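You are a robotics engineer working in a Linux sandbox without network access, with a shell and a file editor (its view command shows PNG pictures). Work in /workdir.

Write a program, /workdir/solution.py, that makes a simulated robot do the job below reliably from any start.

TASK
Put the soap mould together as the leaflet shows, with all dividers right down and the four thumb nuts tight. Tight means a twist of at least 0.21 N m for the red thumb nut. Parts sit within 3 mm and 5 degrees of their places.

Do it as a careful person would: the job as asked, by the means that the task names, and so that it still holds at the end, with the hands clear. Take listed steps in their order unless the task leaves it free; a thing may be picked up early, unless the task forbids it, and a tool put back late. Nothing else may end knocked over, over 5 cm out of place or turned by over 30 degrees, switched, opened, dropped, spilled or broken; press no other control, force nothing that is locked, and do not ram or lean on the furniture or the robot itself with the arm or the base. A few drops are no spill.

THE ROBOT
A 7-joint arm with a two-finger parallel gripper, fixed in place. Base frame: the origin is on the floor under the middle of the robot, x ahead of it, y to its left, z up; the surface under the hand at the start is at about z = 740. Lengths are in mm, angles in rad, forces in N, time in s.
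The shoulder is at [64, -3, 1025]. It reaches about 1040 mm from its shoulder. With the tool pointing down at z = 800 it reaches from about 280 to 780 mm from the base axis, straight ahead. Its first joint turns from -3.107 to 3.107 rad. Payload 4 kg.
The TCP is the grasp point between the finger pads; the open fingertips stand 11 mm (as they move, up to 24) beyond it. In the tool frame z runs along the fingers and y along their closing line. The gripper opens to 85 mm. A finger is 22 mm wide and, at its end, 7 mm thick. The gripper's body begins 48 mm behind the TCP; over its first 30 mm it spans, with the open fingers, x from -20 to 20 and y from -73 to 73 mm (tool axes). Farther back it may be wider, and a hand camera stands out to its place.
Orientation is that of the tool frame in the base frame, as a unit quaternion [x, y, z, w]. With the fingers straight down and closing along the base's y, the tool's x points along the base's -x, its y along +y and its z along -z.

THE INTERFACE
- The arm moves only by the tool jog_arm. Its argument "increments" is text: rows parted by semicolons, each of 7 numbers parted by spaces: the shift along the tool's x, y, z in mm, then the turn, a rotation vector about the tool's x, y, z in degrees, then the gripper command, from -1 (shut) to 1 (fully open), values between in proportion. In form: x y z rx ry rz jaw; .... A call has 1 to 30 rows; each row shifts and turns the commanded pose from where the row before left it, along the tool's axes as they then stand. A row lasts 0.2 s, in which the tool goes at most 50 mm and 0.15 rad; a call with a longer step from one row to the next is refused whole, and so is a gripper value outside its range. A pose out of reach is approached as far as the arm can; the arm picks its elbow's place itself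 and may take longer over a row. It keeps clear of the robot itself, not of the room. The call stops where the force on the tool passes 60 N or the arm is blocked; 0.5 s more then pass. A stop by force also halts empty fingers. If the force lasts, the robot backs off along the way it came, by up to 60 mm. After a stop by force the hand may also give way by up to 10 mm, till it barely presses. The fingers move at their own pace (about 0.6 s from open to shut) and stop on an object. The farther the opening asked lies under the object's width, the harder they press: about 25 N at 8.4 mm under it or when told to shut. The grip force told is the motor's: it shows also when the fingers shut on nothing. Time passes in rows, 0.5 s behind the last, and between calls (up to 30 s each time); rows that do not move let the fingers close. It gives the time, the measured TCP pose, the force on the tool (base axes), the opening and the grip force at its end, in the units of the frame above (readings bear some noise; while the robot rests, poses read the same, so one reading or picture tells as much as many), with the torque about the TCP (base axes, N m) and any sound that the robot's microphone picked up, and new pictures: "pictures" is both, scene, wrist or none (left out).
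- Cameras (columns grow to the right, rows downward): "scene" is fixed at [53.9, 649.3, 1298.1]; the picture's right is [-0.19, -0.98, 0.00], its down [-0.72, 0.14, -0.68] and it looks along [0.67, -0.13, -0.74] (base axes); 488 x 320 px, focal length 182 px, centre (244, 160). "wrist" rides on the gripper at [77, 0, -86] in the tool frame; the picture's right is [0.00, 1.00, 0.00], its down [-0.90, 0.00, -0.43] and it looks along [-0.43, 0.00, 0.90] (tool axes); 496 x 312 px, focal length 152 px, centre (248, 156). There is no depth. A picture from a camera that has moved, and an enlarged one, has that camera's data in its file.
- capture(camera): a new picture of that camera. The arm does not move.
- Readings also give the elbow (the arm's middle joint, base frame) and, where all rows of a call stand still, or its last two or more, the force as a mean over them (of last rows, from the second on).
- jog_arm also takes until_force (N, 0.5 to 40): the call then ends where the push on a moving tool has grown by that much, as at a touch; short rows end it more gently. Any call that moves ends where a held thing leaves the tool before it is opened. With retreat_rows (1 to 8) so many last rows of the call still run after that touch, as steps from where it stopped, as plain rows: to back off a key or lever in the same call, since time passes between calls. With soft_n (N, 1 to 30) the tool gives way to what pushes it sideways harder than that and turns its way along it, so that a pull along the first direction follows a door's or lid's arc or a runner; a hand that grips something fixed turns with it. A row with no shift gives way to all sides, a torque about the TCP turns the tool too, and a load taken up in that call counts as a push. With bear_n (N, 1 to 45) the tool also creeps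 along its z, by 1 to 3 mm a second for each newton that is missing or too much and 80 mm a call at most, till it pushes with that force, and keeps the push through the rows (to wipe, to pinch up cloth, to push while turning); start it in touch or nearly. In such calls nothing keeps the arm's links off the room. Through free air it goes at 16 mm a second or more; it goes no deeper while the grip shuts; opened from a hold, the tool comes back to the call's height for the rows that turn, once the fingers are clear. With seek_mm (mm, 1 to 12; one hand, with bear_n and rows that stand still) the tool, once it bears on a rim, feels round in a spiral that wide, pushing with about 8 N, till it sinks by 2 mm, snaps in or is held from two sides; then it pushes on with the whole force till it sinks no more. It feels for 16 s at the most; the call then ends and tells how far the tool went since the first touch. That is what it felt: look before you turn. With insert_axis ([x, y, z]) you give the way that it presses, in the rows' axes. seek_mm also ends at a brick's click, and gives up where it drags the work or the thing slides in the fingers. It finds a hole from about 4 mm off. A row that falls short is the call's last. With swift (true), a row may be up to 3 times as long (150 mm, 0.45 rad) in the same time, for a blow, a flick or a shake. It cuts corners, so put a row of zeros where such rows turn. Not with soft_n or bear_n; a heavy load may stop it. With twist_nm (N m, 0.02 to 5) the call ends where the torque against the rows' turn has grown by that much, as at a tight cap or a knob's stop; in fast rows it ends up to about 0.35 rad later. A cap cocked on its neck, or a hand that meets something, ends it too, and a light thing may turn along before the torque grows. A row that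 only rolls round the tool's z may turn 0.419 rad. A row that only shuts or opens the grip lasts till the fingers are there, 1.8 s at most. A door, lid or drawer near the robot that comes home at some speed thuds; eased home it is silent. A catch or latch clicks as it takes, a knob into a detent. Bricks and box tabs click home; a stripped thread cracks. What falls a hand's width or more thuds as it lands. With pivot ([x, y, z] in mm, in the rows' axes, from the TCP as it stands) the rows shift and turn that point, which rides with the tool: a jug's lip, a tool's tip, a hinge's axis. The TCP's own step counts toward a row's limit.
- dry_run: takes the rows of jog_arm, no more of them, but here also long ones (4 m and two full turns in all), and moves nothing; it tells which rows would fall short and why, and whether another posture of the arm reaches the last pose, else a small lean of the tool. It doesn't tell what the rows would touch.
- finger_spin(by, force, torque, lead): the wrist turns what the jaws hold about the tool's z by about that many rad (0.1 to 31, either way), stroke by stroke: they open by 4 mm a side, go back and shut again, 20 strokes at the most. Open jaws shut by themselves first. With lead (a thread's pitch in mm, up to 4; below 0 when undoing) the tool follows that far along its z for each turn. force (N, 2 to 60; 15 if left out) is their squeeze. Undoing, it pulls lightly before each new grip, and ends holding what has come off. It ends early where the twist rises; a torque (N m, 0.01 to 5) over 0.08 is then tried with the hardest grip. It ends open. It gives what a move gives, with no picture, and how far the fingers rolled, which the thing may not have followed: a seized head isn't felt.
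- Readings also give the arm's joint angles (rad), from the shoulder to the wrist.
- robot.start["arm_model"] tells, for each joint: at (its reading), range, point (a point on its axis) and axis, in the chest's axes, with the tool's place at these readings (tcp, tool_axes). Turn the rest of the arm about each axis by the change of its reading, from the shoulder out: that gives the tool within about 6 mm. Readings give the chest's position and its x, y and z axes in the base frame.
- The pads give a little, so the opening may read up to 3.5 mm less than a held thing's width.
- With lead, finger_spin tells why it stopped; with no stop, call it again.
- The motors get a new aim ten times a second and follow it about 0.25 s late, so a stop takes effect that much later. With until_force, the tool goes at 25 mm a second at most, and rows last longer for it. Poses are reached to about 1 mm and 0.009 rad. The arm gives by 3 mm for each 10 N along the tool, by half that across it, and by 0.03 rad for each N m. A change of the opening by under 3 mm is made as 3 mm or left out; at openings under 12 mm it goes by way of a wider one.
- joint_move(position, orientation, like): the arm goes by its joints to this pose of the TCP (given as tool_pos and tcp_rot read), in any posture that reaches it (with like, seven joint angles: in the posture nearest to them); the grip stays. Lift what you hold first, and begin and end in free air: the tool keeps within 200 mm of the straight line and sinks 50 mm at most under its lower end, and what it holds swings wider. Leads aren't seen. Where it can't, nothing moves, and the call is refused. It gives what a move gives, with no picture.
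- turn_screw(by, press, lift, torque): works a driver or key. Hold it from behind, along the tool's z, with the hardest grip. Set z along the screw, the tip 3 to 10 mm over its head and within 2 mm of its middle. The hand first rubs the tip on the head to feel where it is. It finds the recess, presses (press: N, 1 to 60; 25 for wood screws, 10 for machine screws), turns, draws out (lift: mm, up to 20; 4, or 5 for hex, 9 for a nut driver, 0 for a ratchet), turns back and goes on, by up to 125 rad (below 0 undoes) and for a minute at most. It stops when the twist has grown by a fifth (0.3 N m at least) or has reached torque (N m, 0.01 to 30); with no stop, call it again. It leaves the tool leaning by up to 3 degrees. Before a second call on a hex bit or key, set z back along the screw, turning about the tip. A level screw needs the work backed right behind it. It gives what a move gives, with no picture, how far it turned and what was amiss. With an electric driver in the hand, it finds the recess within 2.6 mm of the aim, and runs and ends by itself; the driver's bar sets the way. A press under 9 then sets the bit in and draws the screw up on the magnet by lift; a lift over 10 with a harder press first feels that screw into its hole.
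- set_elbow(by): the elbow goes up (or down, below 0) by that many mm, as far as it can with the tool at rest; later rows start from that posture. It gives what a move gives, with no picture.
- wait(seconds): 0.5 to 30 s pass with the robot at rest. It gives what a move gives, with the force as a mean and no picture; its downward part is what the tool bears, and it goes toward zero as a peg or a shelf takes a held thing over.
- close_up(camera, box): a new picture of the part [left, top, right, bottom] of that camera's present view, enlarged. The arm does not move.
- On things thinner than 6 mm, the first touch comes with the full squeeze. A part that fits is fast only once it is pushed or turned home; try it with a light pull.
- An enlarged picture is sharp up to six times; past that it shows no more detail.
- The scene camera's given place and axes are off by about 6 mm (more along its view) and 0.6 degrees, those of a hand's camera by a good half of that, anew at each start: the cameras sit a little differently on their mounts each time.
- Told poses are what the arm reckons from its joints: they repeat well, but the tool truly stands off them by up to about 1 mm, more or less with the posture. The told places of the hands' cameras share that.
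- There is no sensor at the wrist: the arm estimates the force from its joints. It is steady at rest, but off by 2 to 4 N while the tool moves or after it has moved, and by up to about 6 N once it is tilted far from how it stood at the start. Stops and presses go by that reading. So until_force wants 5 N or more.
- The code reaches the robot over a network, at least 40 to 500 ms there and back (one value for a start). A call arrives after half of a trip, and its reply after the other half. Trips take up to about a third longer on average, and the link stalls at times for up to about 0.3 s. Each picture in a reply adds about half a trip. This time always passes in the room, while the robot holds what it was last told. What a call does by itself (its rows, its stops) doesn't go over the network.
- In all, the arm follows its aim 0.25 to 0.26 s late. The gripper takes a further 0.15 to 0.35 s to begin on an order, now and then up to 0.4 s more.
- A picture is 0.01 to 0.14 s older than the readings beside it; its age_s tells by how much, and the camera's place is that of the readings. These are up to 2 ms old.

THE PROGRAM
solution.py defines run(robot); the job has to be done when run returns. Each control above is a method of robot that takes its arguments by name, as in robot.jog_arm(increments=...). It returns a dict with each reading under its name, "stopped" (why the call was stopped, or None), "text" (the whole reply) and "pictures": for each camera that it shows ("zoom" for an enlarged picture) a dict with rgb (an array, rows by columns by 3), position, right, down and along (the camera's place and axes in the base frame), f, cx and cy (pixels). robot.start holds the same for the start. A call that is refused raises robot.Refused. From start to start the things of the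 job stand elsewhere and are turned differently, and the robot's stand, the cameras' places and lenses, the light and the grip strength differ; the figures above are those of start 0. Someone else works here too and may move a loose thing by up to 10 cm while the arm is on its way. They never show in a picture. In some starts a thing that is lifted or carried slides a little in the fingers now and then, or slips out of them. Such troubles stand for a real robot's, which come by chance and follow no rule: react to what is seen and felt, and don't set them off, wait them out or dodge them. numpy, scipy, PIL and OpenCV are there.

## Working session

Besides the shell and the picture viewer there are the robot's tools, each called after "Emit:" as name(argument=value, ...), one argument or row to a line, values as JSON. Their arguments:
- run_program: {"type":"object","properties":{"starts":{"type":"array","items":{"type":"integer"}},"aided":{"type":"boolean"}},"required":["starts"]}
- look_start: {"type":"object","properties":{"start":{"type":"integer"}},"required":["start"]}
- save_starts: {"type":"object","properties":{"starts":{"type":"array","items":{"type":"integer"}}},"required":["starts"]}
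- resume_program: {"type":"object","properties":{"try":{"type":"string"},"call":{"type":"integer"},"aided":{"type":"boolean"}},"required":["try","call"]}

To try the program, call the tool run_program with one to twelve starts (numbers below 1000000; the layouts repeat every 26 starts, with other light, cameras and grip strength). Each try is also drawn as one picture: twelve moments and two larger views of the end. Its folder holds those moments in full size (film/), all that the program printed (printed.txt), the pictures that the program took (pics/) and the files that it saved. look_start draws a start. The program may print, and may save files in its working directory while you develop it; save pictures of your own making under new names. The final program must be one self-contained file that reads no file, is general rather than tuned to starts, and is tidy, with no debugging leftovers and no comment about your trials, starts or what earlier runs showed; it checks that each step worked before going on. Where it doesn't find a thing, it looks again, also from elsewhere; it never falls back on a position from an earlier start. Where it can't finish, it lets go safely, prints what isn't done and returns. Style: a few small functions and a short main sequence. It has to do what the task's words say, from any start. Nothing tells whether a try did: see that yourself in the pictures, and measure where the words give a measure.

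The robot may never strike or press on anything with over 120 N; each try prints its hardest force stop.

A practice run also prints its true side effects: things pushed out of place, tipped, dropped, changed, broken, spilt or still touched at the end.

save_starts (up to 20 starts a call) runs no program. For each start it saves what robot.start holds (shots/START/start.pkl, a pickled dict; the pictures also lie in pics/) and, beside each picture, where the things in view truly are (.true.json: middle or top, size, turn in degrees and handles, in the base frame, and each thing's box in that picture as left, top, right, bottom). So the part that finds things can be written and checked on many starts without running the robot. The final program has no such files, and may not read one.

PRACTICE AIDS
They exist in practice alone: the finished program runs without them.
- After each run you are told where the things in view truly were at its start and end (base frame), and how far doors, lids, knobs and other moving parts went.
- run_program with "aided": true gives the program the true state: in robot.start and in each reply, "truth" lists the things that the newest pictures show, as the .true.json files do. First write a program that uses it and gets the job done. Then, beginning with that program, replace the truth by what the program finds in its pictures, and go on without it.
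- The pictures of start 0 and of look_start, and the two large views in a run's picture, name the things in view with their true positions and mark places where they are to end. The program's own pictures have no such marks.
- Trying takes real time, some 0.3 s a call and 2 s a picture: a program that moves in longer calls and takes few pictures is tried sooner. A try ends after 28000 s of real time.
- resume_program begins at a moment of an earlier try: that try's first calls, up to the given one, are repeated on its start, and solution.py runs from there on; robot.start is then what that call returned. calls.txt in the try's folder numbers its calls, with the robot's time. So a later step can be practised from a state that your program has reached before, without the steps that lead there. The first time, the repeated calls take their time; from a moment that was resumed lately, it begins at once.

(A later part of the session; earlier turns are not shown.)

```bash
cd /workdir && dev/mk.sh && wc -l solution.py && cat dev/mk.sh && sed -n 1,420p solution.py
```

```text
1384 solution.py
#!/bin/bash
cd /workdir; out=""
for f in src/*.py "$@"; do cat $f; echo; echo; done | python -c "import sys;print(sys.stdin.read().rstrip())" > solution.py
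python -m py_compile solution.py
"""Assembles the soap mould: long walls, short walls, white and blue dividers, clamp bars, thumb nuts.

Poses are 4 x 4 matrices in the base frame (mm). A part's frame lies in the middle of its top face,
x along its length and z up; a wall's grooves are on its +y side.
"""
import itertools
from collections import namedtuple
from functools import cached_property

import cv2
import numpy as np
from scipy.ndimage import gaussian_filter1d
from scipy.spatial.transform import Rotation

DEG = np.pi / 180


class Trouble(Exception):
    """A step did not work out."""


def attempt(step, *arguments):
    """Runs a step and returns whether it went through. What stopped it is printed."""
    try:
        step(*arguments)
    except Exception as trouble:
        print(f"{step.__name__}: {trouble}.")
        return False
    return True


# ---------------------------------------------------------------- poses

def shift(x=0.0, y=0.0, z=0.0):
    pose = np.eye(4)
    pose[:3, 3] = x, y, z
    return pose


def turn(x=0.0, y=0.0, z=0.0):
    pose = np.eye(4)
    pose[:3, :3] = Rotation.from_rotvec([x, y, z]).as_matrix()
    return pose


def twist(six):
    return shift(*six[:3]) @ turn(*six[3:])


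def gap(a, b):
    """Shift and rotation vector that lead from pose a to pose b, in a's axes."""
    step = inv(a) @ b
    return np.r_[step[:3, 3], Rotation.from_matrix(step[:3, :3]).as_rotvec()]


def blend(a, b, share):
    return a @ twist(gap(a, b) * share)


def apply(pose, points):
    return np.asarray(points, float) @ pose[:3, :3].T + pose[:3, 3]


def heading(pose):
    return np.arctan2(pose[1, 0], pose[0, 0])


def tilt(tool):
    """How far a tool pose is from pointing straight down."""
    return np.arccos(np.clip(-tool[2, 2], -1, 1))


def unit(vectors):
    return vectors / np.maximum(norm(vectors, axis=-1, keepdims=True), 1e-9)


def corner_angle(a, b, opposite):
    """The angle between two sides of a triangle."""
    return np.arccos(np.clip((a * a + b * b - opposite * opposite) / (2 * a * b), -1, 1))


def wrap(angle):
    return (angle + np.pi) % (2 * np.pi) - np.pi


def raised(pose, height):
    return shift(z=height) @ pose


inv, norm = np.linalg.inv, np.linalg.norm
DOWN = turn(x=np.pi)
HALF_TURN, QUARTER_TURN = turn(z=np.pi), turn(z=np.pi / 2)



# ---------------------------------------------------------------- the parts

def box(x, y, z):
    """The lower and the upper corner of a box, from its range along each axis."""
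    return np.sort(np.array([x, y, z], float).T, axis=0)


def within(points, boxes):
    points, boxes = np.asarray(points)[..., None, :], np.reshape(boxes, (-1, 2, 3))
    return ((points > boxes[:, 0]) & (points < boxes[:, 1])).all(-1).any(-1)


def distances(points, boxes):
    """Distance from each point to the nearest box, below zero inside it."""
    outside = np.maximum(boxes[:, 0] - points[:, None], points[:, None] - boxes[:, 1])
    return (norm(np.maximum(outside, 0), axis=2) + np.minimum(outside.max(2), 0)).min(1)


class Shape:
    """A solid made of boxes, and points on its edges: place, direction, the two faces' normals, and rounding."""

    def __init__(self, name, size, colour):
        self.name, self.size, self.colour = name, np.array(size, float), colour
        self.bounds = box((-size[0] / 2, size[0] / 2), (-size[1] / 2, size[1] / 2), (-size[2], 0))
        self.boxes, self.edges, self.rounding = np.zeros((0, 2, 3)), np.zeros((0, 5, 3)), 0.0

    def line(self, start, end, faces=((0, 0, 1), (0, 0, 1)), rounding=0.0):
        start, end = np.array(start, float), np.array(end, float)
        length = norm(end - start)
        count = int(2 * np.sqrt(length / 4)) + 1
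        for share in (np.arange(count) + 0.5) / count:
            place = start + (end - start) * (1.2 + share * (length - 2.4)) / length
            self.edges = np.r_[self.edges, [[place, (end - start) / length, *faces, [rounding] * 3]]]

    def block(self, cuts=(), rounding=0.0):
        self.rounding = rounding
        corners = np.clip(np.vstack([self.bounds, *cuts]), *self.bounds)
        marks = [np.unique(column) for column in corners.T]
        for cell in itertools.product(*[zip(column, column[1:]) for column in marks]):
            if not within(box(*cell).mean(0), cuts):
                self.boxes = np.r_[self.boxes, [box(*cell)]]
        for cell, axis, signs in itertools.product(self.boxes, range(3), itertools.product((-1, 1), repeat=2)):
            along, *faces = np.roll(np.eye(3), -axis, 0) * np.c_[[1, *signs]]
            half = (cell[1] - cell[0]) / 2
            middle = cell.mean(0) + sum(faces) * half
            if not within(middle + 0.1 * np.array([faces[0] - faces[1], faces[1] - faces[0]]), self.boxes).any():
                self.line(middle - along * half, middle + along * half, faces, rounding)
        return self

    def rings(self, centres, radius, count=12):
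        """The rims of round holes or hubs, on the top face and on the bottom face."""
        for (x, y), angle, side in itertools.product(centres, np.arange(count) * 2 * np.pi / count, (1, -1)):
            out, up = np.array([np.cos(angle), np.sin(angle), 0]), [0, 0, side]
            place = [x, y, self.size[2] * (side - 1) / 2] + out * radius
            self.edges = np.r_[self.edges, [[place, np.cross(up, out), up, up, [0] * 3]]]
        return self

    def rods(self, centres, radius, heights):
        for x, y in centres:
            for side in (-1, 1):
                self.line((x, y, heights[0]), (x, y, heights[1]), np.zeros((2, 3)), side * radius)
            stout = 0.7 * radius
            self.boxes = np.r_[self.boxes, [box((x - stout, x + stout), (y - stout, y + stout), heights)]]
        return self

    def patch(self, x, y):
        corners = [(x, y, 0), (-x, y, 0), (-x, -y, 0), (x, -y, 0)]
        for start, end in zip(corners, corners[1:] + corners[:1]):
            self.line(start, end)
        return self


def slots(places, width, y=(-99, 99), z=(-99, 99)):
    return [box((x - width / 2, x + width / 2), y, z) for x in places]


POSTS = [(x, y) for x in (-112, 112) for y in (-76.5, 76.5)]
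POST_HEIGHT = 76
BOARD = Shape("board", (280, 200, 20), "white").block(rounding=1.5).patch(90, 67.5).rods(POSTS, 3, (0, POST_HEIGHT))
PAD = Shape("pad", (180, 135, 0), "pink").patch(90, 67.5)
LONG_WALL = Shape("long wall", (260, 18, 50), "wood").block(
    slots((-96, 96), 13.2, y=(4, 9)) + slots((-30, 30), 5.2, y=(4, 9)), 0.5).rings([(-112, 0), (112, 0)], 3.8)
SHORT_WALL = Shape("short wall", (142, 12, 50), "wood").block(slots((-22.5, 22.5), 5.2, y=(2, 6)), 0.5)
WHITE = Shape("white divider", (186, 4, 48), "white").block(slots((-30, 30), 5.2, z=(-24, 0)), 0.3)
BLUE = Shape("blue divider", (142, 4, 48), "blue").block(slots((-22.5, 22.5), 5.2, z=(-48, -24)), 0.3)
BAR = Shape("clamp bar", (184, 36, 12), "metal").block(rounding=0.5).rings([(-76.5, 0), (76.5, 0)], 4)
NUT = Shape("thumb nut", (28, 28, 16), "red").rings([(0, 0)], 13.6, 24).rings([(0, 0)], 3.3).rods([(0, 0)], 14, (-16, 0))
HOLDER = Shape("holder", (150, 120, 22), "wood").block(slots((-57, -19, 19, 57), 6, z=(-14, 0)))
STANDING = {LONG_WALL: 50, SHORT_WALL: 50, BLUE: 56, WHITE: 56, BAR: 12, NUT: 16}  # tops above the table as laid out
SEATS = ([(LONG_WALL, side @ shift(0, -76.5, 50)) for side in (np.eye(4), HALF_TURN)]
         + [(SHORT_WALL, side @ shift(96, 0, 50) @ QUARTER_TURN) for side in (np.eye(4), HALF_TURN)]
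         + [(WHITE, side @ shift(0, 22.5, 48)) for side in (np.eye(4), HALF_TURN)]
         + [(BLUE, side @ shift(30, 0, 48) @ QUARTER_TURN) for side in (np.eye(4), HALF_TURN)]
         + [(BAR, side @ shift(112, 0, 62) @ QUARTER_TURN) for side in (np.eye(4), HALF_TURN)]
         + [(NUT, shift(*POSTS[corner], 78)) for corner in (0, 3, 1, 2)])


def symmetries(shape):
    """The turns that leave a part as it was."""
    over = shift(z=-shape.size[2]) @ turn(y=np.pi)
    if "wall" in shape.name:
        return [np.eye(4), over]
    spins = [turn(z=angle * DEG) for angle in range(0, 360, 15 if shape is NUT else 180)]
    return spins + [spin @ over for spin in spins if "divider" not in shape.name]


def hand_boxes(opening):
    """Boxes round the camera, the body, the fingers and their links, in the tool frame."""
    tip, pad = fingertip(opening), opening / 2
    boxes = [box((20, 100), (-35, 35), (-115, -70)), box((-45, 45), (-60, 60), (-300, -78)),
             box((-20, 20), (-73, 73), (-78, -56))]
    for side in (-1, 1):
        boxes += [box((-11, 11), (side * pad, side * (pad + 8)), (tip - 15, tip)),
                  box((-11, 11), (side * pad, side * (pad + 14)), (tip - 38, tip - 15)),
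                  box((-20, 20), (side * (pad + 1.5), side * (pad + 32)), (-56, tip - 37))]
    return np.array(boxes)


def fingertip(opening):
    return 24.5 - 13.4 * ((opening - 12) / 73) ** 2


class Part:
    def __init__(self, shape, pose):
        self.shape, self.pose = shape, pose

    @property
    def middle(self):
        return apply(self.pose, self.shape.bounds.mean(0))

    @property
    def outline(self):
        return apply(self.pose, self.shape.edges[:, 0])

    @property
    def core(self):
        """Points spread through the inside of the part's bounds."""
        shares = np.array(list(itertools.product(np.linspace(0.1, 0.9, 9), (0.3, 0.7), (0.3, 0.7))))
        return apply(self.pose, self.shape.bounds[0] + shares * self.shape.size)

    def distances(self, points):
        return distances(apply(inv(self.pose), points), self.shape.boxes)

    def clashes(self, others):
        return any(within(apply(inv(b.pose), a.core), b.shape.boxes).mean() > 0.08
                   for other in others for a, b in ((self, other), (other, self)))

    def error(self, pose):
        """How far the part's ends are from those of the pose: along it, across it and in height."""
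        ends = [[side * self.shape.size[0] / 2, 0, 0] for side in (-1, 1)]
        ends = np.zeros((1, 3)) if self.shape is NUT else ends
        return min((abs(apply(inv(pose) @ self.pose @ same, ends) - ends).max(0) for same in symmetries(self.shape)), key=norm)



# ---------------------------------------------------------------- the arm

ROW_UNITS = np.array([1, 1, 1, DEG, DEG, DEG])


class Arm:
    """Moves the tool to absolute poses. The aim is the pose that the motors are holding, averaged over the readings."""

    def __init__(self, robot):
        self.robot = robot
        self.read(robot.start)
        self.resync()
        self.jaw, self.gripped = 85.0, 0.0
        model = robot.start["arm_model"]
        joints = np.array(model["point"]) + robot.start["chest position"]
        self.shoulder = np.r_[joints[0, :2], joints[1, 2]]
        self.hand_length = norm(joints[5] - robot.start["chest position"] - model["tcp"])
        self.links = fore, upper = norm(joints[5] - joints[3]), norm(joints[3] - joints[1])
        folded = np.sqrt(upper ** 2 + fore ** 2 + 2 * upper * fore * np.cos(model["range"][3][1]))
        self.span = folded + 8, upper + fore - 3

    def read(self, reply):
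        self.reply = reply
        self.pose = shift(*reply["tool_pos"]) @ turn(*Rotation.from_quat(reply["tcp_rot"]).as_rotvec())
        self.width = reply["grip_width"]

    def resync(self):
        self.aim, self.samples = self.pose, 1

    def bearing(self, point):
        return np.arctan2(point[1] - self.shoulder[1], point[0] - self.shoulder[0])

    def wrist(self, pose):
        return pose[:3, 3] - pose[:3, 2] * self.hand_length

    def wrist_angles(self, pose):
        """About the angles that the last three joints have at this tool pose, with the elbow up."""
        ahead = self.wrist(pose) - self.shoulder
        slope = np.arctan2(norm(ahead[:2]), ahead[2]) + corner_angle(norm(ahead), *self.links)
        hand = inv(turn(z=np.arctan2(ahead[1], ahead[0])) @ turn(y=slope)) @ pose @ HALF_TURN
        return np.array([np.arctan2(hand[1, 2], hand[0, 2]), np.arccos(hand[2, 2]), -np.arctan2(hand[2, 1], -hand[2, 0])])

    def in_reach(self, pose, pivot=None):
        """The pose, leant about the pivot as little as brings it into reach."""
        pivot = pose[:3, 3] if pivot is None else pivot
        hand, back = self.wrist(pose) - pivot, self.shoulder - pivot
        distance = norm(hand - back)
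        now, wanted = corner_angle(norm(hand), norm(back), np.array([distance, np.clip(distance, *self.span)]))
        return shift(*pivot) @ turn(*unit(np.cross(back, hand)) * (wanted - now)) @ shift(*-pivot) @ pose

    def send(self, poses, **options):
        """One call with a row for each pose. What a row loses by rounding, the next one makes up for."""
        leg, rows = [self.aim], []
        for pose in poses:
            row = gap(leg[-1], pose) / ROW_UNITS
            row = np.r_[row[:3].round(1), row[3:].round(2)]
            leg.append(leg[-1] @ twist(row * ROW_UNITS))
            rows.append(" ".join(f"{value:.2f}" for value in row) + f" {self.jaw / 42.5 - 1:.4f}")
        self.read(self.robot.jog_arm(increments=";".join(rows), **options))
        self.aim, stopped = leg[-1], self.reply["stopped"]
        if stopped:
            passed = [blend(a, b, share) for a, b in zip(leg, leg[1:]) for share in np.linspace(0, 1, 21)]
            self.aim = min(passed, key=lambda pose: norm(gap(pose, self.pose) * [1, 1, 1, 50, 50, 50]))
            if "as much as was asked" not in stopped:
                self.resync()
        if self.width < self.gripped - 2.5:
            raise Trouble("the part slipped out of the fingers")
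        return stopped

    def follow(self, poses, step=40.0, **options):
        """Goes through the poses in straight lines. Returns whether a force ended the move."""
        path = []
        for start, end in zip([self.aim, *poses], poses):
            six = gap(start, end)
            count = int(max(norm(six[:3]) / step, norm(six[3:]) / 0.13)) + 1
            path += [blend(start, end, (i + 1) / count) for i in range(count)]
        path += [path[-1]] * 2
        stopped = any(self.send(path[first:first + 30], **options) for first in range(0, len(path), 30))
        if norm(gap(self.aim, self.pose)[:3]) > 2.5:
            self.resync()
        elif not stopped and not options:
            self.samples = min(self.samples + 1, 8)
            self.aim = blend(self.aim, self.pose, 1 / self.samples)
        return stopped

    def go(self, *poses, **options):
        """A move through free air."""
        if self.follow(poses, **options):
            raise Trouble("the arm was stopped: " + self.reply["stopped"])

    def feel(self, *poses, force=7.0, step=3.0):
        """A slow move that ends at a touch. Returns whether it touched."""
        return self.follow(poses, step, until_force=force)

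    def grip(self, opening):
        self.jaw = float(np.clip(opening, 0, 85))
        self.read(self.robot.jog_arm(increments=f"0 0 0 0 0 0 {self.jaw / 42.5 - 1:.4f}"))
        self.gripped = 0.0 if opening else self.width

    @property
    def askew(self):
        """Whether the elbow has wandered far round to one side."""
        return abs(self.reply["joint angles"][0] - self.bearing(self.wrist(self.pose))) > 1.2

    def straighten(self):
        """Takes the plain elbow-up posture, with the hand high above the table."""
        bearing = self.bearing(self.pose[:3, 3])
        self.follow(self.route(self.cartesian([400, bearing, 1090, 0, 0, 0, 0]), 1090))
        facing = np.clip(self.reply["joint angles"][6], -2.2, 2.2)
        for radius, height in ((380, 1090), (330, 1150), (450, 1120)):
            home = self.cartesian([radius, bearing, height, facing, 0, 0, 0])
            try:
                self.read(self.robot.joint_move(position=home[:3, 3].tolist(),
                                                orientation=Rotation.from_matrix(home[:3, :3]).as_quat().tolist(),
                                                like=[float(bearing), 0.2, 0, 1.5, 0, 1.4, float(facing)]))
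                break
            except self.robot.Refused:
                self.read(self.robot.set_elbow(by=150))
        self.resync()

    def spin(self, **options):
        """Turns a nut. Returns why that stopped."""
        self.read(self.robot.finger_spin(**options))
        self.resync()
        self.jaw, self.gripped = self.width, 0.0
        return self.reply["stopped"] or ""

    def polar(self, pose):
        """Radius, bearing, height, heading against the bearing, and lean of a tool pose."""
        bearing = self.bearing(pose[:3, 3])
        axis = np.cross([0, 0, -1], pose[:3, 2])
        lean = axis * np.arctan2(norm(axis), -pose[2, 2]) / max(norm(axis), 1e-9)
        facing = wrap(heading(turn(*-lean) @ pose) - bearing)
        radius = norm(pose[:2, 3] - self.shoulder[:2])
        return np.r_[radius, bearing, pose[2, 3], facing, apply(turn(z=-bearing), lean)]

    def cartesian(self, polar):
        radius, bearing, height, facing = polar[:4]
        place = shift(*self.shoulder[:2]) @ turn(z=bearing) @ shift(radius, 0, height)
        return place @ turn(*polar[4:]) @ turn(z=facing) @ DOWN

    def route(self, goal, height, radius=np.inf):
        """Poses that rise to the height, swing round the shoulder within the radius and come down at the goal."""
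        start, end = self.polar(self.aim), self.polar(goal)
        for polar, roll in ((start, self.reply["joint angles"][6]), (end, self.wrist_angles(goal)[2])):
            polar[3] = roll + wrap(polar[3] - roll)
        corners = [start, start.copy(), start.copy(), end.copy(), end.copy(), end]
        for corner in corners[1:5]:
            corner[2] = max(corner[2], height)
        for corner in corners[2:4]:
            corner[0] = min(corner[0], radius)
        poses = []
        for a, b in zip(corners, corners[1:]):
            count = int(np.ceil(norm((b - a) * [1, max(a[0], b[0]), 1, 280, 280, 280, 280]) / 35))
            poses += [self.in_reach(self.cartesian(a + (b - a) * (i + 1) / count)) for i in range(count)]
        return poses or [goal]




# ---------------------------------------------------------------- pictures

COLOURS = {  # ranges of log(red / green), of log(blue / green) and of green
    "wood": box((0.03, 0.33), (-0.6, -0.11), (15, 256)), "blue": box((-0.8, -0.13), (0.07, 0.6), (15, 256)),
    "red": box((0.3, 2), (-0.4, 0.1), (-1, 256)), "pink": box((0.18, 0.6), (0.02, 0.3), (30, 256)),
    "white": box((-0.1, 0.14), (-0.2, 0.12), (70, 256)), "metal": box((-0.1, 0.14), (-0.17, 0.12), (40, 256))}


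def camera_pose(picture):
    pose = shift(*picture["position"])
```

```bash
cd /workdir && sed -n 420,900p solution.py
```

```text
    pose = shift(*picture["position"])
    axes = np.column_stack([picture["right"], picture["down"], picture["along"]])
    pose[:3, :3] = Rotation.from_matrix(axes).as_matrix()
    return pose


def edge_field(image, clear):
    """For each pixel a vector at twice its gradient's angle, whose length nears 1 for gradients well above clear."""
    image = cv2.GaussianBlur(image, (0, 0), 0.6)
    x, y = cv2.Sobel(image, -1, 1, 0) / 8, cv2.Sobel(image, -1, 0, 1) / 8
    field = np.dstack([(x * x - y * y).sum(2), (2 * x * y).sum(2)])
    return field / (norm(field, axis=2, keepdims=True) + np.float32(clear ** 2))


def sample(image, pixels):
    """The image's values at the pixels."""
    flat = (pixels.reshape(-1, 2) - 0.5).astype(np.float32)
    rows = np.resize(flat, (len(flat) // 256 + 1, 256, 2))
    values = cv2.remap(image, rows, None, cv2.INTER_LINEAR, borderMode=cv2.BORDER_REPLICATE)
    return values.reshape(-1, image.shape[2])[:len(flat)].reshape(*pixels.shape[:-1], image.shape[2])


def coloured(colours, name):
    red, green, blue = np.moveaxis(np.log(colours + 20.0), -1, 0)
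    return within(np.stack([red - green, blue - green, colours[..., 1]], -1), COLOURS[name])


class View:
    """One picture, with the poses of the camera and of the hand that it was taken with."""

    def __init__(self, picture, tool=None, mount=None, opening=0.0):
        self.image = np.asarray(picture["rgb"])
        self.focal, self.centre = picture["f"], np.array([picture["cx"], picture["cy"]])
        self.tool, self.opening = tool, opening
        self.pose = camera_pose(picture) if tool is None else tool @ mount

    def project(self, points):
        local = apply(inv(self.pose), points)
        depth = np.maximum(local[..., 2], 1e-3)
        return self.centre + self.focal * local[..., :2] / depth[..., None], depth

    def contains(self, pixels, margin=2):
        return ((pixels > margin) & (pixels < np.array(self.image.shape[1::-1]) - margin)).all(-1)

    def on_level(self, pixels, height):
        """The points at this height that the pixels show."""
        flat = (pixels - self.centre) / self.focal
        rays = flat @ self.pose[:3, :2].T + self.pose[:3, 2]
        return self.pose[:3, 3] + rays * ((height - self.pose[2, 3]) / np.minimum(rays[..., 2], -0.05))[..., None]

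    def colours(self, pixels):
        return sample(self.image.astype(np.float32), pixels)

    @cached_property
    def edges(self):
        return edge_field(np.log(self.image.astype(np.float32) + 20), 0.03)

    @cached_property
    def broad_edges(self):
        return cv2.GaussianBlur(self.edges, (0, 0), 1.0)

    @cached_property
    def segments(self):
        """The two ends of each straight edge in brightness or in hue."""
        logs = np.log(self.image + 20.0)
        layers = logs.mean(2) * 95 - 280, (logs[..., 0] - logs[..., 2]) * 150 + 128
        found = [cv2.createLineSegmentDetector().detect(np.clip(layer, 0, 255).astype(np.uint8))[0] for layer in layers]
        ends = np.vstack([np.zeros((0, 1, 4))] + [each for each in found if each is not None]).reshape(-1, 2, 2) + 0.5
        return ends[norm(ends[:, 1] - ends[:, 0], axis=1) > 25]


class Camera:
    """The wrist camera. Its mount starts as told and is corrected by calibration."""

    def __init__(self, arm):
        self.arm, self.picture = arm, arm.robot.start["pictures"]["wrist"]
        self.told_mount = self.mount = inv(arm.pose) @ camera_pose(self.picture)
        self.size = np.array(np.shape(self.picture["rgb"])[1::-1])

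    def tile(self, box):
        picture = self.arm.robot.close_up(camera="wrist", box=[int(round(edge)) for edge in box])["pictures"]["zoom"]
        return View(picture, camera_pose(picture) @ inv(self.told_mount), self.mount, self.arm.width)

    def cover(self, low, high, zoom):
        """The boxes of overlapping enlarged pictures that cover this part of the camera's field."""
        overlap = 0.02 * self.size
        size = np.round(self.size / zoom + overlap)
        counts = np.maximum(np.ceil((high - low - overlap) / (size - overlap)), 1).astype(int)
        stride = (high - low - size) / np.maximum(counts - 1, 1)
        corners = [(low + high - size) / 2 + stride * (cell - (counts - 1) / 2) for cell in np.ndindex(*counts)]
        return [np.r_[corner, corner + size] for corner in np.clip(np.round(corners), 0, self.size - size)]

    def centre_column(self):
        """Enlarged pictures of the strip in which a held part shows."""
        return [self.tile(box) for box in self.cover(self.size * [0.5, 0], self.size * [0.5, 1], 3)]

    def shoot(self, points, zoom):
        """Enlarged pictures of those of the points that are in the camera's field."""
        whole = View(self.picture, self.arm.pose, self.mount)
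        pixels = whole.project(points)[0]
        pixels = pixels[whole.contains(pixels)]
        if not len(pixels):
            return []
        boxes = self.cover(np.maximum(pixels.min(0) - 6, 0), np.minimum(pixels.max(0) + 6, self.size), zoom)
        return [self.tile(box) for box in boxes if ((pixels > box[:2]) & (pixels < box[2:])).all(1).sum() >= 3]


# ---------------------------------------------------------------- fitting a part's edges to pictures

def hidden(eye, points, pose, boxes, margin):
    """Which points lie behind one of the boxes, seen from the eye."""
    eye, points = (eye - pose[:3, 3]) @ pose[:3, :3], (points - pose[:3, 3]) @ pose[:3, :3]
    walls = (boxes + np.outer([-1, 1], margin) - eye).T
    times = walls[..., None] / (points - eye + 1e-9).T[:, None, None]
    enter, leave = times.min(1).max(0), times.max(1).min(0)
    return ((enter < leave) & (enter < 1) & (leave > 0)).any(0)


def levers(frame, points, slopes):
    """Turns rates of change with a point's place into rates of change with a twist of the frame."""
    slopes = slopes @ frame[:3, :3]
    return np.concatenate([slopes, np.cross(apply(inv(frame), points)[:, None], slopes)], -1)


class Sight:
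    """The edge points of a part that one view can show, but for those of faces that show as mere slivers."""

    def __init__(self, view, part, others):
        shape, eye = part.shape, view.pose[:3, 3]
        inside = view.contains(view.project(apply(part.pose, shape.edges[:, 0]))[0], 4)
        place, along, first, second, rounding = shape.edges[inside].transpose(1, 0, 2)
        ray = unit(apply(inv(part.pose), eye) - place)
        side, corner = unit(np.cross(along, ray)), first + second
        facing = np.array([(ray * first).sum(1), (ray * second).sum(1)])
        outward = np.where((side * corner).sum(1, keepdims=True) < 0, -side, side)
        seen = place + rounding * (np.where((facing > 0).all(0)[:, None], unit(corner), outward) - corner)
        points = apply(part.pose, seen)
        pixels, depth = view.project(points)
        axes = view.pose[:3, :3].T
        slopes = (view.focal * axes[:2] - (pixels - view.centre)[..., None] * axes[2]) / depth[:, None, None]
        directions = along @ part.pose[:3, :3].T
        forward = unit(np.einsum("nij,nj->ni", slopes, directions))
        across = forward[:, ::-1] * [1, -1]
        beyond = view.project(apply(part.pose, seen - np.array([second, first]) * shape.size))[0]
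        widths = abs(((beyond - pixels) * across).sum(2)) * (facing > 0) * (first != second).any(1)
        keep = (facing.max(0) >= 0) & ~((widths * depth > 0.6 * view.focal) & (widths < 3.5)).any(0)
        keep &= (norm(np.cross(along, ray), axis=1) > 0.25) & (depth > 30)
        screens = [(part.pose, shape.boxes, [-0.05 - 0.6 * shape.rounding] * 3)]
        screens += [(other.pose, other.shape.boxes, [0.5, 0.5, -0.5]) for other in others
                    if other is not part and norm(other.pose[:3, 3] - part.pose[:3, 3]) < 260]
        if view.tool is not None:
            screens.append((view.tool, hand_boxes(view.opening)[2:], [1, -0.5, 0]))
        for screen in screens:
            if keep.any():
                keep[keep] = ~hidden(eye, points[keep], *screen)
        self.view, self.points, self.directions, self.pixels = view, points[keep], directions[keep], pixels[keep]
        self.slopes, self.along, self.across = slopes[keep], forward[keep], across[keep]
        self.scale = view.focal / np.median(depth[keep]) if keep.any() else 0

    def rates(self, frame):
        return np.einsum("ni,nij->nj", self.across, levers(frame, self.points, self.slopes))

    def support(self, frame, twists, blur):
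        """How well the picture's edges agree with the part's after each of the twists."""
        field = cv2.GaussianBlur(self.view.edges, (0, 0), max(0.5, blur * self.scale))
        moved = self.pixels[:, None] - 0.5 + np.einsum("nij,mj->nmi", levers(frame, self.points, self.slopes), twists)
        found = cv2.remap(field, moved.astype(np.float32), None, cv2.INTER_LINEAR)
        x, y = self.across.T[..., None]
        return np.maximum(found[..., 0] * (x * x - y * y) + found[..., 1] * 2 * x * y, 0).sum(0)

    def misses(self, reach):
        """Pixels from each edge point to the nearest clear edge in the picture; nan where there is none."""
        offsets = np.arange(-reach - 3, reach + 3.1, 0.5)
        line = self.pixels[:, None] + self.across[:, None] * offsets[:, None]
        strip = np.array(np.split(self.view.colours(np.vstack([line + self.along[:, None] * step
                                                               for step in (-1.5, 0, 1.5)])), 3))
        strip /= strip.mean((0, 2), keepdims=True) + 20
        slope = norm(gaussian_filter1d(strip.mean(0), 1.6, axis=1, order=1), axis=2) * 2
        skew = gaussian_filter1d(norm(strip[2] - strip[0], axis=2), 1.6, axis=1) / 3
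        before, here, after = slope[:, :-2], slope[:, 1:-1], slope[:, 2:]
        peaks = (here > before) & (here >= after) & (here > 0.012) & (here > 1.3 * skew[:, 1:-1])
        places = offsets[1:-1] + 0.25 * (after - before) / np.maximum(2 * here - before - after, 1e-9)
        merit = np.where(peaks & (abs(places) < reach), np.minimum(here, 0.08) / (1 + (2 * places / reach) ** 2), 0)
        return np.where(merit.any(1), places[np.arange(len(places)), merit.argmax(1)], np.nan)


def sights(views, group, others):
    every = [Sight(view, part, others) for view in views for part in group]
    return [sight for sight in every if len(sight.points) > 2]


def move(group, step):
    """Twists the group's first part and takes the rest along."""
    change = group[0].pose @ twist(step) @ inv(group[0].pose)
    for part in group:
        part.pose = change @ part.pose


def robust_step(rates, misses, spread, offset):
    """The step that best explains the misses, outliers aside, for unknowns with this prior spread about -offset."""
    rates, misses = rates[np.isfinite(misses)] * spread, misses[np.isfinite(misses)]
    step = np.zeros(len(spread))
    for scale in (2, 1, 0.7, 0.5, 0.5):
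        weighted = rates.T / (1 + ((misses - rates @ step) / scale) ** 2)
        step = np.linalg.solve(weighted @ rates + np.eye(len(spread)),
                               weighted @ misses - offset / np.maximum(spread, 1e-9))
    return step * spread


def search(group, views, others, span):
    """Moves the group to the best pose on ever finer grids, within the span of each of its six freedoms."""
    size = np.r_[1, 1, 1, [group[0].shape.size[0] / 3] * 3]
    while (span * size).max() > 1:
        step = max((span * size).max() / 7, 0.3)
        twists = np.array(list(itertools.product(*[np.arange(-count, count + 1) for count in
                                                   np.round(span * size / step)]))) * step / size
        scores = sum(sight.support(group[0].pose, twists, step / 2) for sight in sights(views, group, others))
        if np.any(scores):
            move(group, twists[np.argmax(scores)])
        span = np.minimum(span, 1.2 * step / size)


def fit(group, views, others, span, spread):
    """Fits a rigid group of parts to the views. Returns the share of edges found, in the direction that has least."""
    span, spread = np.array([span, spread]) * [1, 1, 1, DEG, DEG, DEG]
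    search(group, views, others, span)
    start = group[0].pose
    for reach in (3, 2, 1.5):
        seen, frame = sights(views, group, others), group[0].pose
        if not seen:
            return 0.0
        rates = np.vstack([sight.rates(frame) for sight in seen])
        misses = np.concatenate([sight.misses(reach) for sight in seen])
        step = robust_step(rates, misses, spread, gap(start, frame))
        move(group, step)
    good = abs(misses - rates @ step) < 1
    lengthwise = abs(np.vstack([sight.directions for sight in seen]) @ frame[:3, 0]) > 0.7
    return min(good[kind].sum() / (kind.sum() + 2) for kind in (lengthwise, ~lengthwise))


def calibrate(camera, board, views):
    """Corrects the camera's mount, together with the board's pose, from views of the board from all sides."""
    spread = np.r_[4, 4, 6, [0.5 * DEG] * 3, 20, 20, 20, 0, 0, 5 * DEG]
    for shape, reach in ((PAD, 32), (PAD, 24), (PAD, 24), (PAD, 12), (PAD, 6), (BOARD, 4), (BOARD, 2), (BOARD, 2)):
        seen = sights(views, [Part(shape, board.pose)], [])
        rates = np.vstack([np.c_[-sight.rates(sight.view.pose), sight.rates(board.pose)] for sight in seen])
        misses = np.concatenate([sight.misses(reach) for sight in seen])
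        offset = np.r_[gap(camera.told_mount, camera.mount), np.zeros(6)]
        step = robust_step(rates * 2 / reach, misses * 2 / reach, spread, offset)
        camera.mount, board.pose = camera.mount @ twist(step[:6]), board.pose @ twist(step[6:])
        for view in views:
            view.pose = view.tool @ camera.mount
    return np.mean(abs(misses - rates @ step) < 1)


# ---------------------------------------------------------------- finding parts

def agreement(views, points, directions, faces=None):
    """For each point on an edge, the summed agreement of the views with it, and how many of them see it."""
    total, count = np.zeros((2, *points.shape[:-1]))
    for view in views:
        pixels, depth = view.project(points)
        seen = view.contains(pixels) & (depth > 30)
        if faces is not None and seen.any():
            seen[seen] = (np.einsum("nij,nj->ni", faces[seen], view.pose[:3, 3] - points[seen]) >= 0).any(1)
        if seen.any():
            x, y = unit(view.project(points[seen] + directions[seen])[0] - pixels[seen]).T
            found = sample(view.broad_edges, pixels[seen])
            total[seen] += np.maximum(found[:, 0] * (y * y - x * x) - found[:, 1] * 2 * x * y, 0)
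            count[seen] += 1
    return total, count


def rate(views, poses, edges):
    """For each pose how well the views show these edges; those along the part and the others count alike."""
    turned = np.einsum("mij,nkj->mnki", poses[:, :3, :3], edges[:, :4])
    total, count = agreement(views, turned[:, :, 0] + poses[:, None, :3, 3], turned[:, :, 1], turned[:, :, 2:])
    lengthwise = abs(edges[:, 1, 0]) > 0.7
    return np.mean([total[:, kind].sum(1) / (count[:, kind].sum(1) + kind.sum() / 2)
                    for kind in (lengthwise, ~lengthwise) if kind.any()], 0)


def lines(views, colour, heights):
    """The ends of straight edges in space that have the colour on one side, the clearest first."""
    shares, found = np.linspace(0.05, 0.95, 7), []
    first, last = np.indices((len(heights),) * 2).reshape(2, -1, 1)
    levels = np.round(first + (last - first) * shares).astype(int)
    for view in views:
        ends = view.segments
        pixels = ends[:, :1] + (ends[:, 1:] - ends[:, :1]) * shares[:, None]
        across = unit(ends[:, 1:] - ends[:, :1])[..., ::-1] * [2.5, -2.5]
        keep = coloured(view.colours(np.array([pixels - across, pixels + across])), colour).mean(2).max(0) > 0.55
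        points = view.on_level(pixels[keep, :, None], heights)
        directions = np.broadcast_to(unit(points[:, -1:] - points[:, :1]), points.shape)
        elsewhere = [other for other in views if norm(other.pose[:3, 3] - view.pose[:3, 3]) > 20]
        for line, total, count in zip(points, *agreement(elsewhere, points, directions)):
            scores = total[range(7), levels].sum(1) / (count[range(7), levels].sum(1) + 7)
            start, end = line[0, levels[:, 0]], line[-1, levels[:, -1]]
            length = norm(end - start, axis=1)
            best = np.argmax(scores * (abs(end - start)[:, 2] < 0.7 * length))
            found.append((scores[best] * min(length[best], 120) ** 0.5, start[best], end[best]))
    return [line[1:] for line in sorted(found, key=lambda line: -line[0])]


def box_guesses(shape, views, others, heights, rolls):
    """Rated poses of a box-like part that has one of its long edges on a line that is none of the others'."""
    outline, tried = Shape("", shape.size, "").block().edges[::2], []
    for start, end in lines(views, shape.colour, heights):
        length, along = norm(end - start), unit(end - start)
        if len(tried) == 60 * (1 + (len(rolls) > 1)):
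            break
        if length > shape.size[0] + 8 or any(other.distances([start, end]).max() < 2 for other in others):
            continue
        if any((norm(apply(old, [start, end]) * [0.03, 1, 1], axis=1) < 1.8).all() for old in tried):
            continue
        frame = shift(*(start + end) / 2) @ turn(z=np.arctan2(along[1], along[0])) @ turn(y=-np.arcsin(along[2]))
        tried.append(inv(frame))
        poses = np.array([frame @ turn(x=roll) @ shift(y=side * shape.size[1] / 2) for roll in rolls for side in (-1, 1)])
        stretch = outline[abs(outline[:, 1, 0]) > 0.7].copy()
        stretch[:, 0, 0] *= length / shape.size[0]
        slack = (shape.size[0] - length) / 2 + 6
        for pose in poses[np.argsort(-rate(views, poses, stretch))[:1 + (len(rolls) > 1)]]:
            slid = np.array([pose @ shift(x) for x in np.arange(-slack, slack, 2.0)])
            scores = rate(views, slid, outline)
            yield scores.max(), slid[scores.argmax()]


def blobs(view, colour):
    """The outlines of the patches of a colour."""
    mask = coloured(cv2.GaussianBlur(view.image, (0, 0), 1), colour).astype(np.uint8)
    return [each[:, 0] + 0.5 for each in cv2.findContours(mask, cv2.RETR_EXTERNAL, cv2.CHAIN_APPROX_NONE)[0] if len(each) > 20]


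def nut_guesses(shape, views, heights, rolls):
    """Rated poses of a nut at each red patch of about its size."""
    turns = [np.eye(4)] + [turn(z=angle) @ turn(x=np.pi / 2) for angle in np.arange(0, 180, 15) * DEG if len(rolls) > 1]
    for view in views:
        for outline in blobs(view, shape.colour):
            if 15 < np.ptp(view.on_level(outline, heights[0]), axis=0).max() < 70:
                middles = view.on_level((outline.min(0) + outline.max(0)) / 2, heights - shape.size[2] / 2)
                poses = np.array([shift(*middle) @ each @ shift(z=shape.size[2] / 2) for middle in middles for each in turns])
                scores = rate(views, poses, shape.edges)
                yield scores.max(), poses[scores.argmax()]


def colour_share(part, views, others):
    """How much of the part shows in its own colour."""
    hits = [False]
    for view in views:
        points = part.core
        points = points[within(apply(inv(part.pose), points), part.shape.boxes) | (part.shape is NUT)]
        for other in others:
            points = points[~hidden(view.pose[:3, 3], points, other.pose, other.shape.boxes, [0] * 3)]
        points = points[~hidden(view.pose[:3, 3], points, view.tool, hand_boxes(view.opening)[2:], [0] * 3)]
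        pixels = view.project(points)[0]
        hits += list(coloured(view.colours(pixels[view.contains(pixels)]), part.shape.colour))
    return np.mean(hits)


def find(shape, wanted, views, others, heights, rolls=(0,)):
    """Up to so many parts of the shape besides the others, with a top edge at these heights and at these rolls."""
    level, found, tried = len(rolls) == 1, [], []
    lean, spin = 0 if level else 3, 0 if shape is NUT else 2
    flips = [np.eye(4)] + [HALF_TURN] * ("wall" in shape.name)
    flips += [shift(z=-shape.size[2]) @ DOWN] * ("divider" in shape.name and not level)
    guesses = nut_guesses(shape, views, heights, rolls) if shape is NUT else box_guesses(shape, views, others, heights, rolls)
    for score, pose in sorted(guesses, key=lambda guess: -guess[0]):
        guess = Part(shape, pose)
        if len(found) == wanted or len(tried) == wanted + 8:
            break
        sunk = not level and guess.core[:, 2].min() < heights[0] - 6
        if sunk or guess.clashes(others + found) or any(norm(guess.middle - old) < 4 for old in tried):
            continue
        tried.append(guess.middle)
        parts = [Part(shape, pose @ flip) for flip in flips]
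        qualities = [fit([part], views, others + found, [3, 2, 0, 0, 0, spin / 2], [3, 3, 0.5 + lean, lean, lean, spin]) for part in parts]
        best = parts[np.argmax(qualities)]
        share = colour_share(best, views, others + found)
        if max(qualities) > 0.4 and share > 0.35 and score * max(qualities) > 0.2:
            found.append(best)
    return found


# ---------------------------------------------------------------- knowing where things are

TABLE = 740.0


class Bench:
    """The robot, and what it knows of the things on the table."""

    def __init__(self, robot):
        self.arm = Arm(robot)
        self.camera = Camera(self.arm)
        self.board = Part(BOARD, shift(*self.arm.pose[:2, 3], TABLE + BOARD.size[2]))
        self.holders, self.loose, self.seated = [], [], {}
        self.held = self.hold = self.origin = None
        self.unsure = False

    @property
    def table(self):
        return self.board.pose[2, 3] - BOARD.size[2]

    @property
    def mould(self):
        return [self.board, *self.seated.values()]

    @property
    def parts(self):
        return self.mould + self.holders + self.loose

    def missing(self, shape):
        return sum(kind is shape for kind, _ in SEATS) - sum(part.shape is shape for part in self.parts)

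    def travel(self, goal):
        """Goes to the tool pose above all parts, and short of the leaflet behind the board."""
        arm = self.arm
        hanging = 40
        if max(tilt(goal), tilt(arm.pose)) > 35 * DEG:
            hanging = norm(apply(self.hold, self.held.shape.bounds), axis=1).max() if self.held else 70
        height = max(part.outline[:, 2].max() for part in self.parts if part is not self.held) + hanging + 42
        near = norm(goal[:2, 3] - arm.pose[:2, 3]) < 120 and norm(gap(goal, arm.pose)[3:]) < 30 * DEG
        radius = norm(self.board.middle[:2] - arm.shoulder[:2]) - 40
        if not near and min(tilt(goal), tilt(arm.pose)) > 35 * DEG:
            arm.go(*arm.route(arm.cartesian([radius, arm.bearing(arm.pose[:3, 3]), height, 0, 0, 0, 0]), height))
        arm.go(*arm.route(goal, height, np.inf if near else radius))
        if arm.askew:
            arm.straighten()
            arm.go(*arm.route(goal, height, radius))


def find_pad(bench):
    """Places the board by its pink pad, if the camera shows all of that."""
    view = bench.camera.tile([0, 0, *bench.camera.size])
    for outline in blobs(view, "pink"):
        points = view.on_level(outline, bench.board.pose[2, 3])[:, :2].astype(np.float32)
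        middle, sides, angle = cv2.minAreaRect(points)
        if max(sides) > 90 and cv2.contourArea(points) > 6000:
            bench.board.pose = shift(*middle, bench.board.pose[2, 3]) @ turn(z=(angle + 90 * (sides[0] < sides[1])) * DEG)
            return np.allclose(sorted(sides), PAD.size[1::-1], rtol=0.08)
    return None


def find_board(bench):
    """Looks round for the board, and then at it from above."""
    arm, board = bench.arm, bench.board
    first = arm.bearing(arm.pose[:3, 3])
    for swing in (0, -50, 50, -100, 100):
        arm.go(*arm.route(arm.cartesian([430, first + swing * DEG, TABLE + 360, 0, 0, 0, 0]), TABLE + 350))
        for _ in range(3):
            if find_pad(bench) is None:
                break
            above = shift(*board.middle) @ turn(z=arm.bearing(board.middle)) @ shift(-110, 0, 330) @ DOWN
            arm.go(*arm.route(arm.in_reach(above), TABLE + 330))
            if find_pad(bench):
                if np.sin(arm.bearing(board.middle) - heading(board.pose)) < 0:
                    board.pose = board.pose @ HALF_TURN
                return
    raise Trouble("the board is not to be seen")


def calibrate_camera(bench):
    """Views the board from all sides. Returns the share of its edges that then lie where they should."""
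    arm, board, views = bench.arm, bench.board, []
    for facing, lean, back in ((-130, 0, 0), (-60, 0, 180), (0, -30, 0), (60, 0, 180), (130, 0, 0)):
        foot = shift(*board.pose[:3, 3]) @ turn(z=arm.bearing(board.middle)) @ shift(-back)
        tool = foot @ turn(z=facing * DEG) @ turn(y=lean * DEG) @ shift(-70, 0, 210) @ DOWN
        bench.travel(arm.in_reach(tool, board.middle))
        views += bench.camera.shoot(board.outline, 2)
    return calibrate(bench.camera, board, views)


def prepare(bench):
    bench.arm.grip(85)
    bench.arm.straighten()
    for least in (0.88, 0.83, 0.75):
        find_board(bench)
        if calibrate_camera(bench) > least:
            return
    raise Trouble("the camera could not be calibrated on the board")
```

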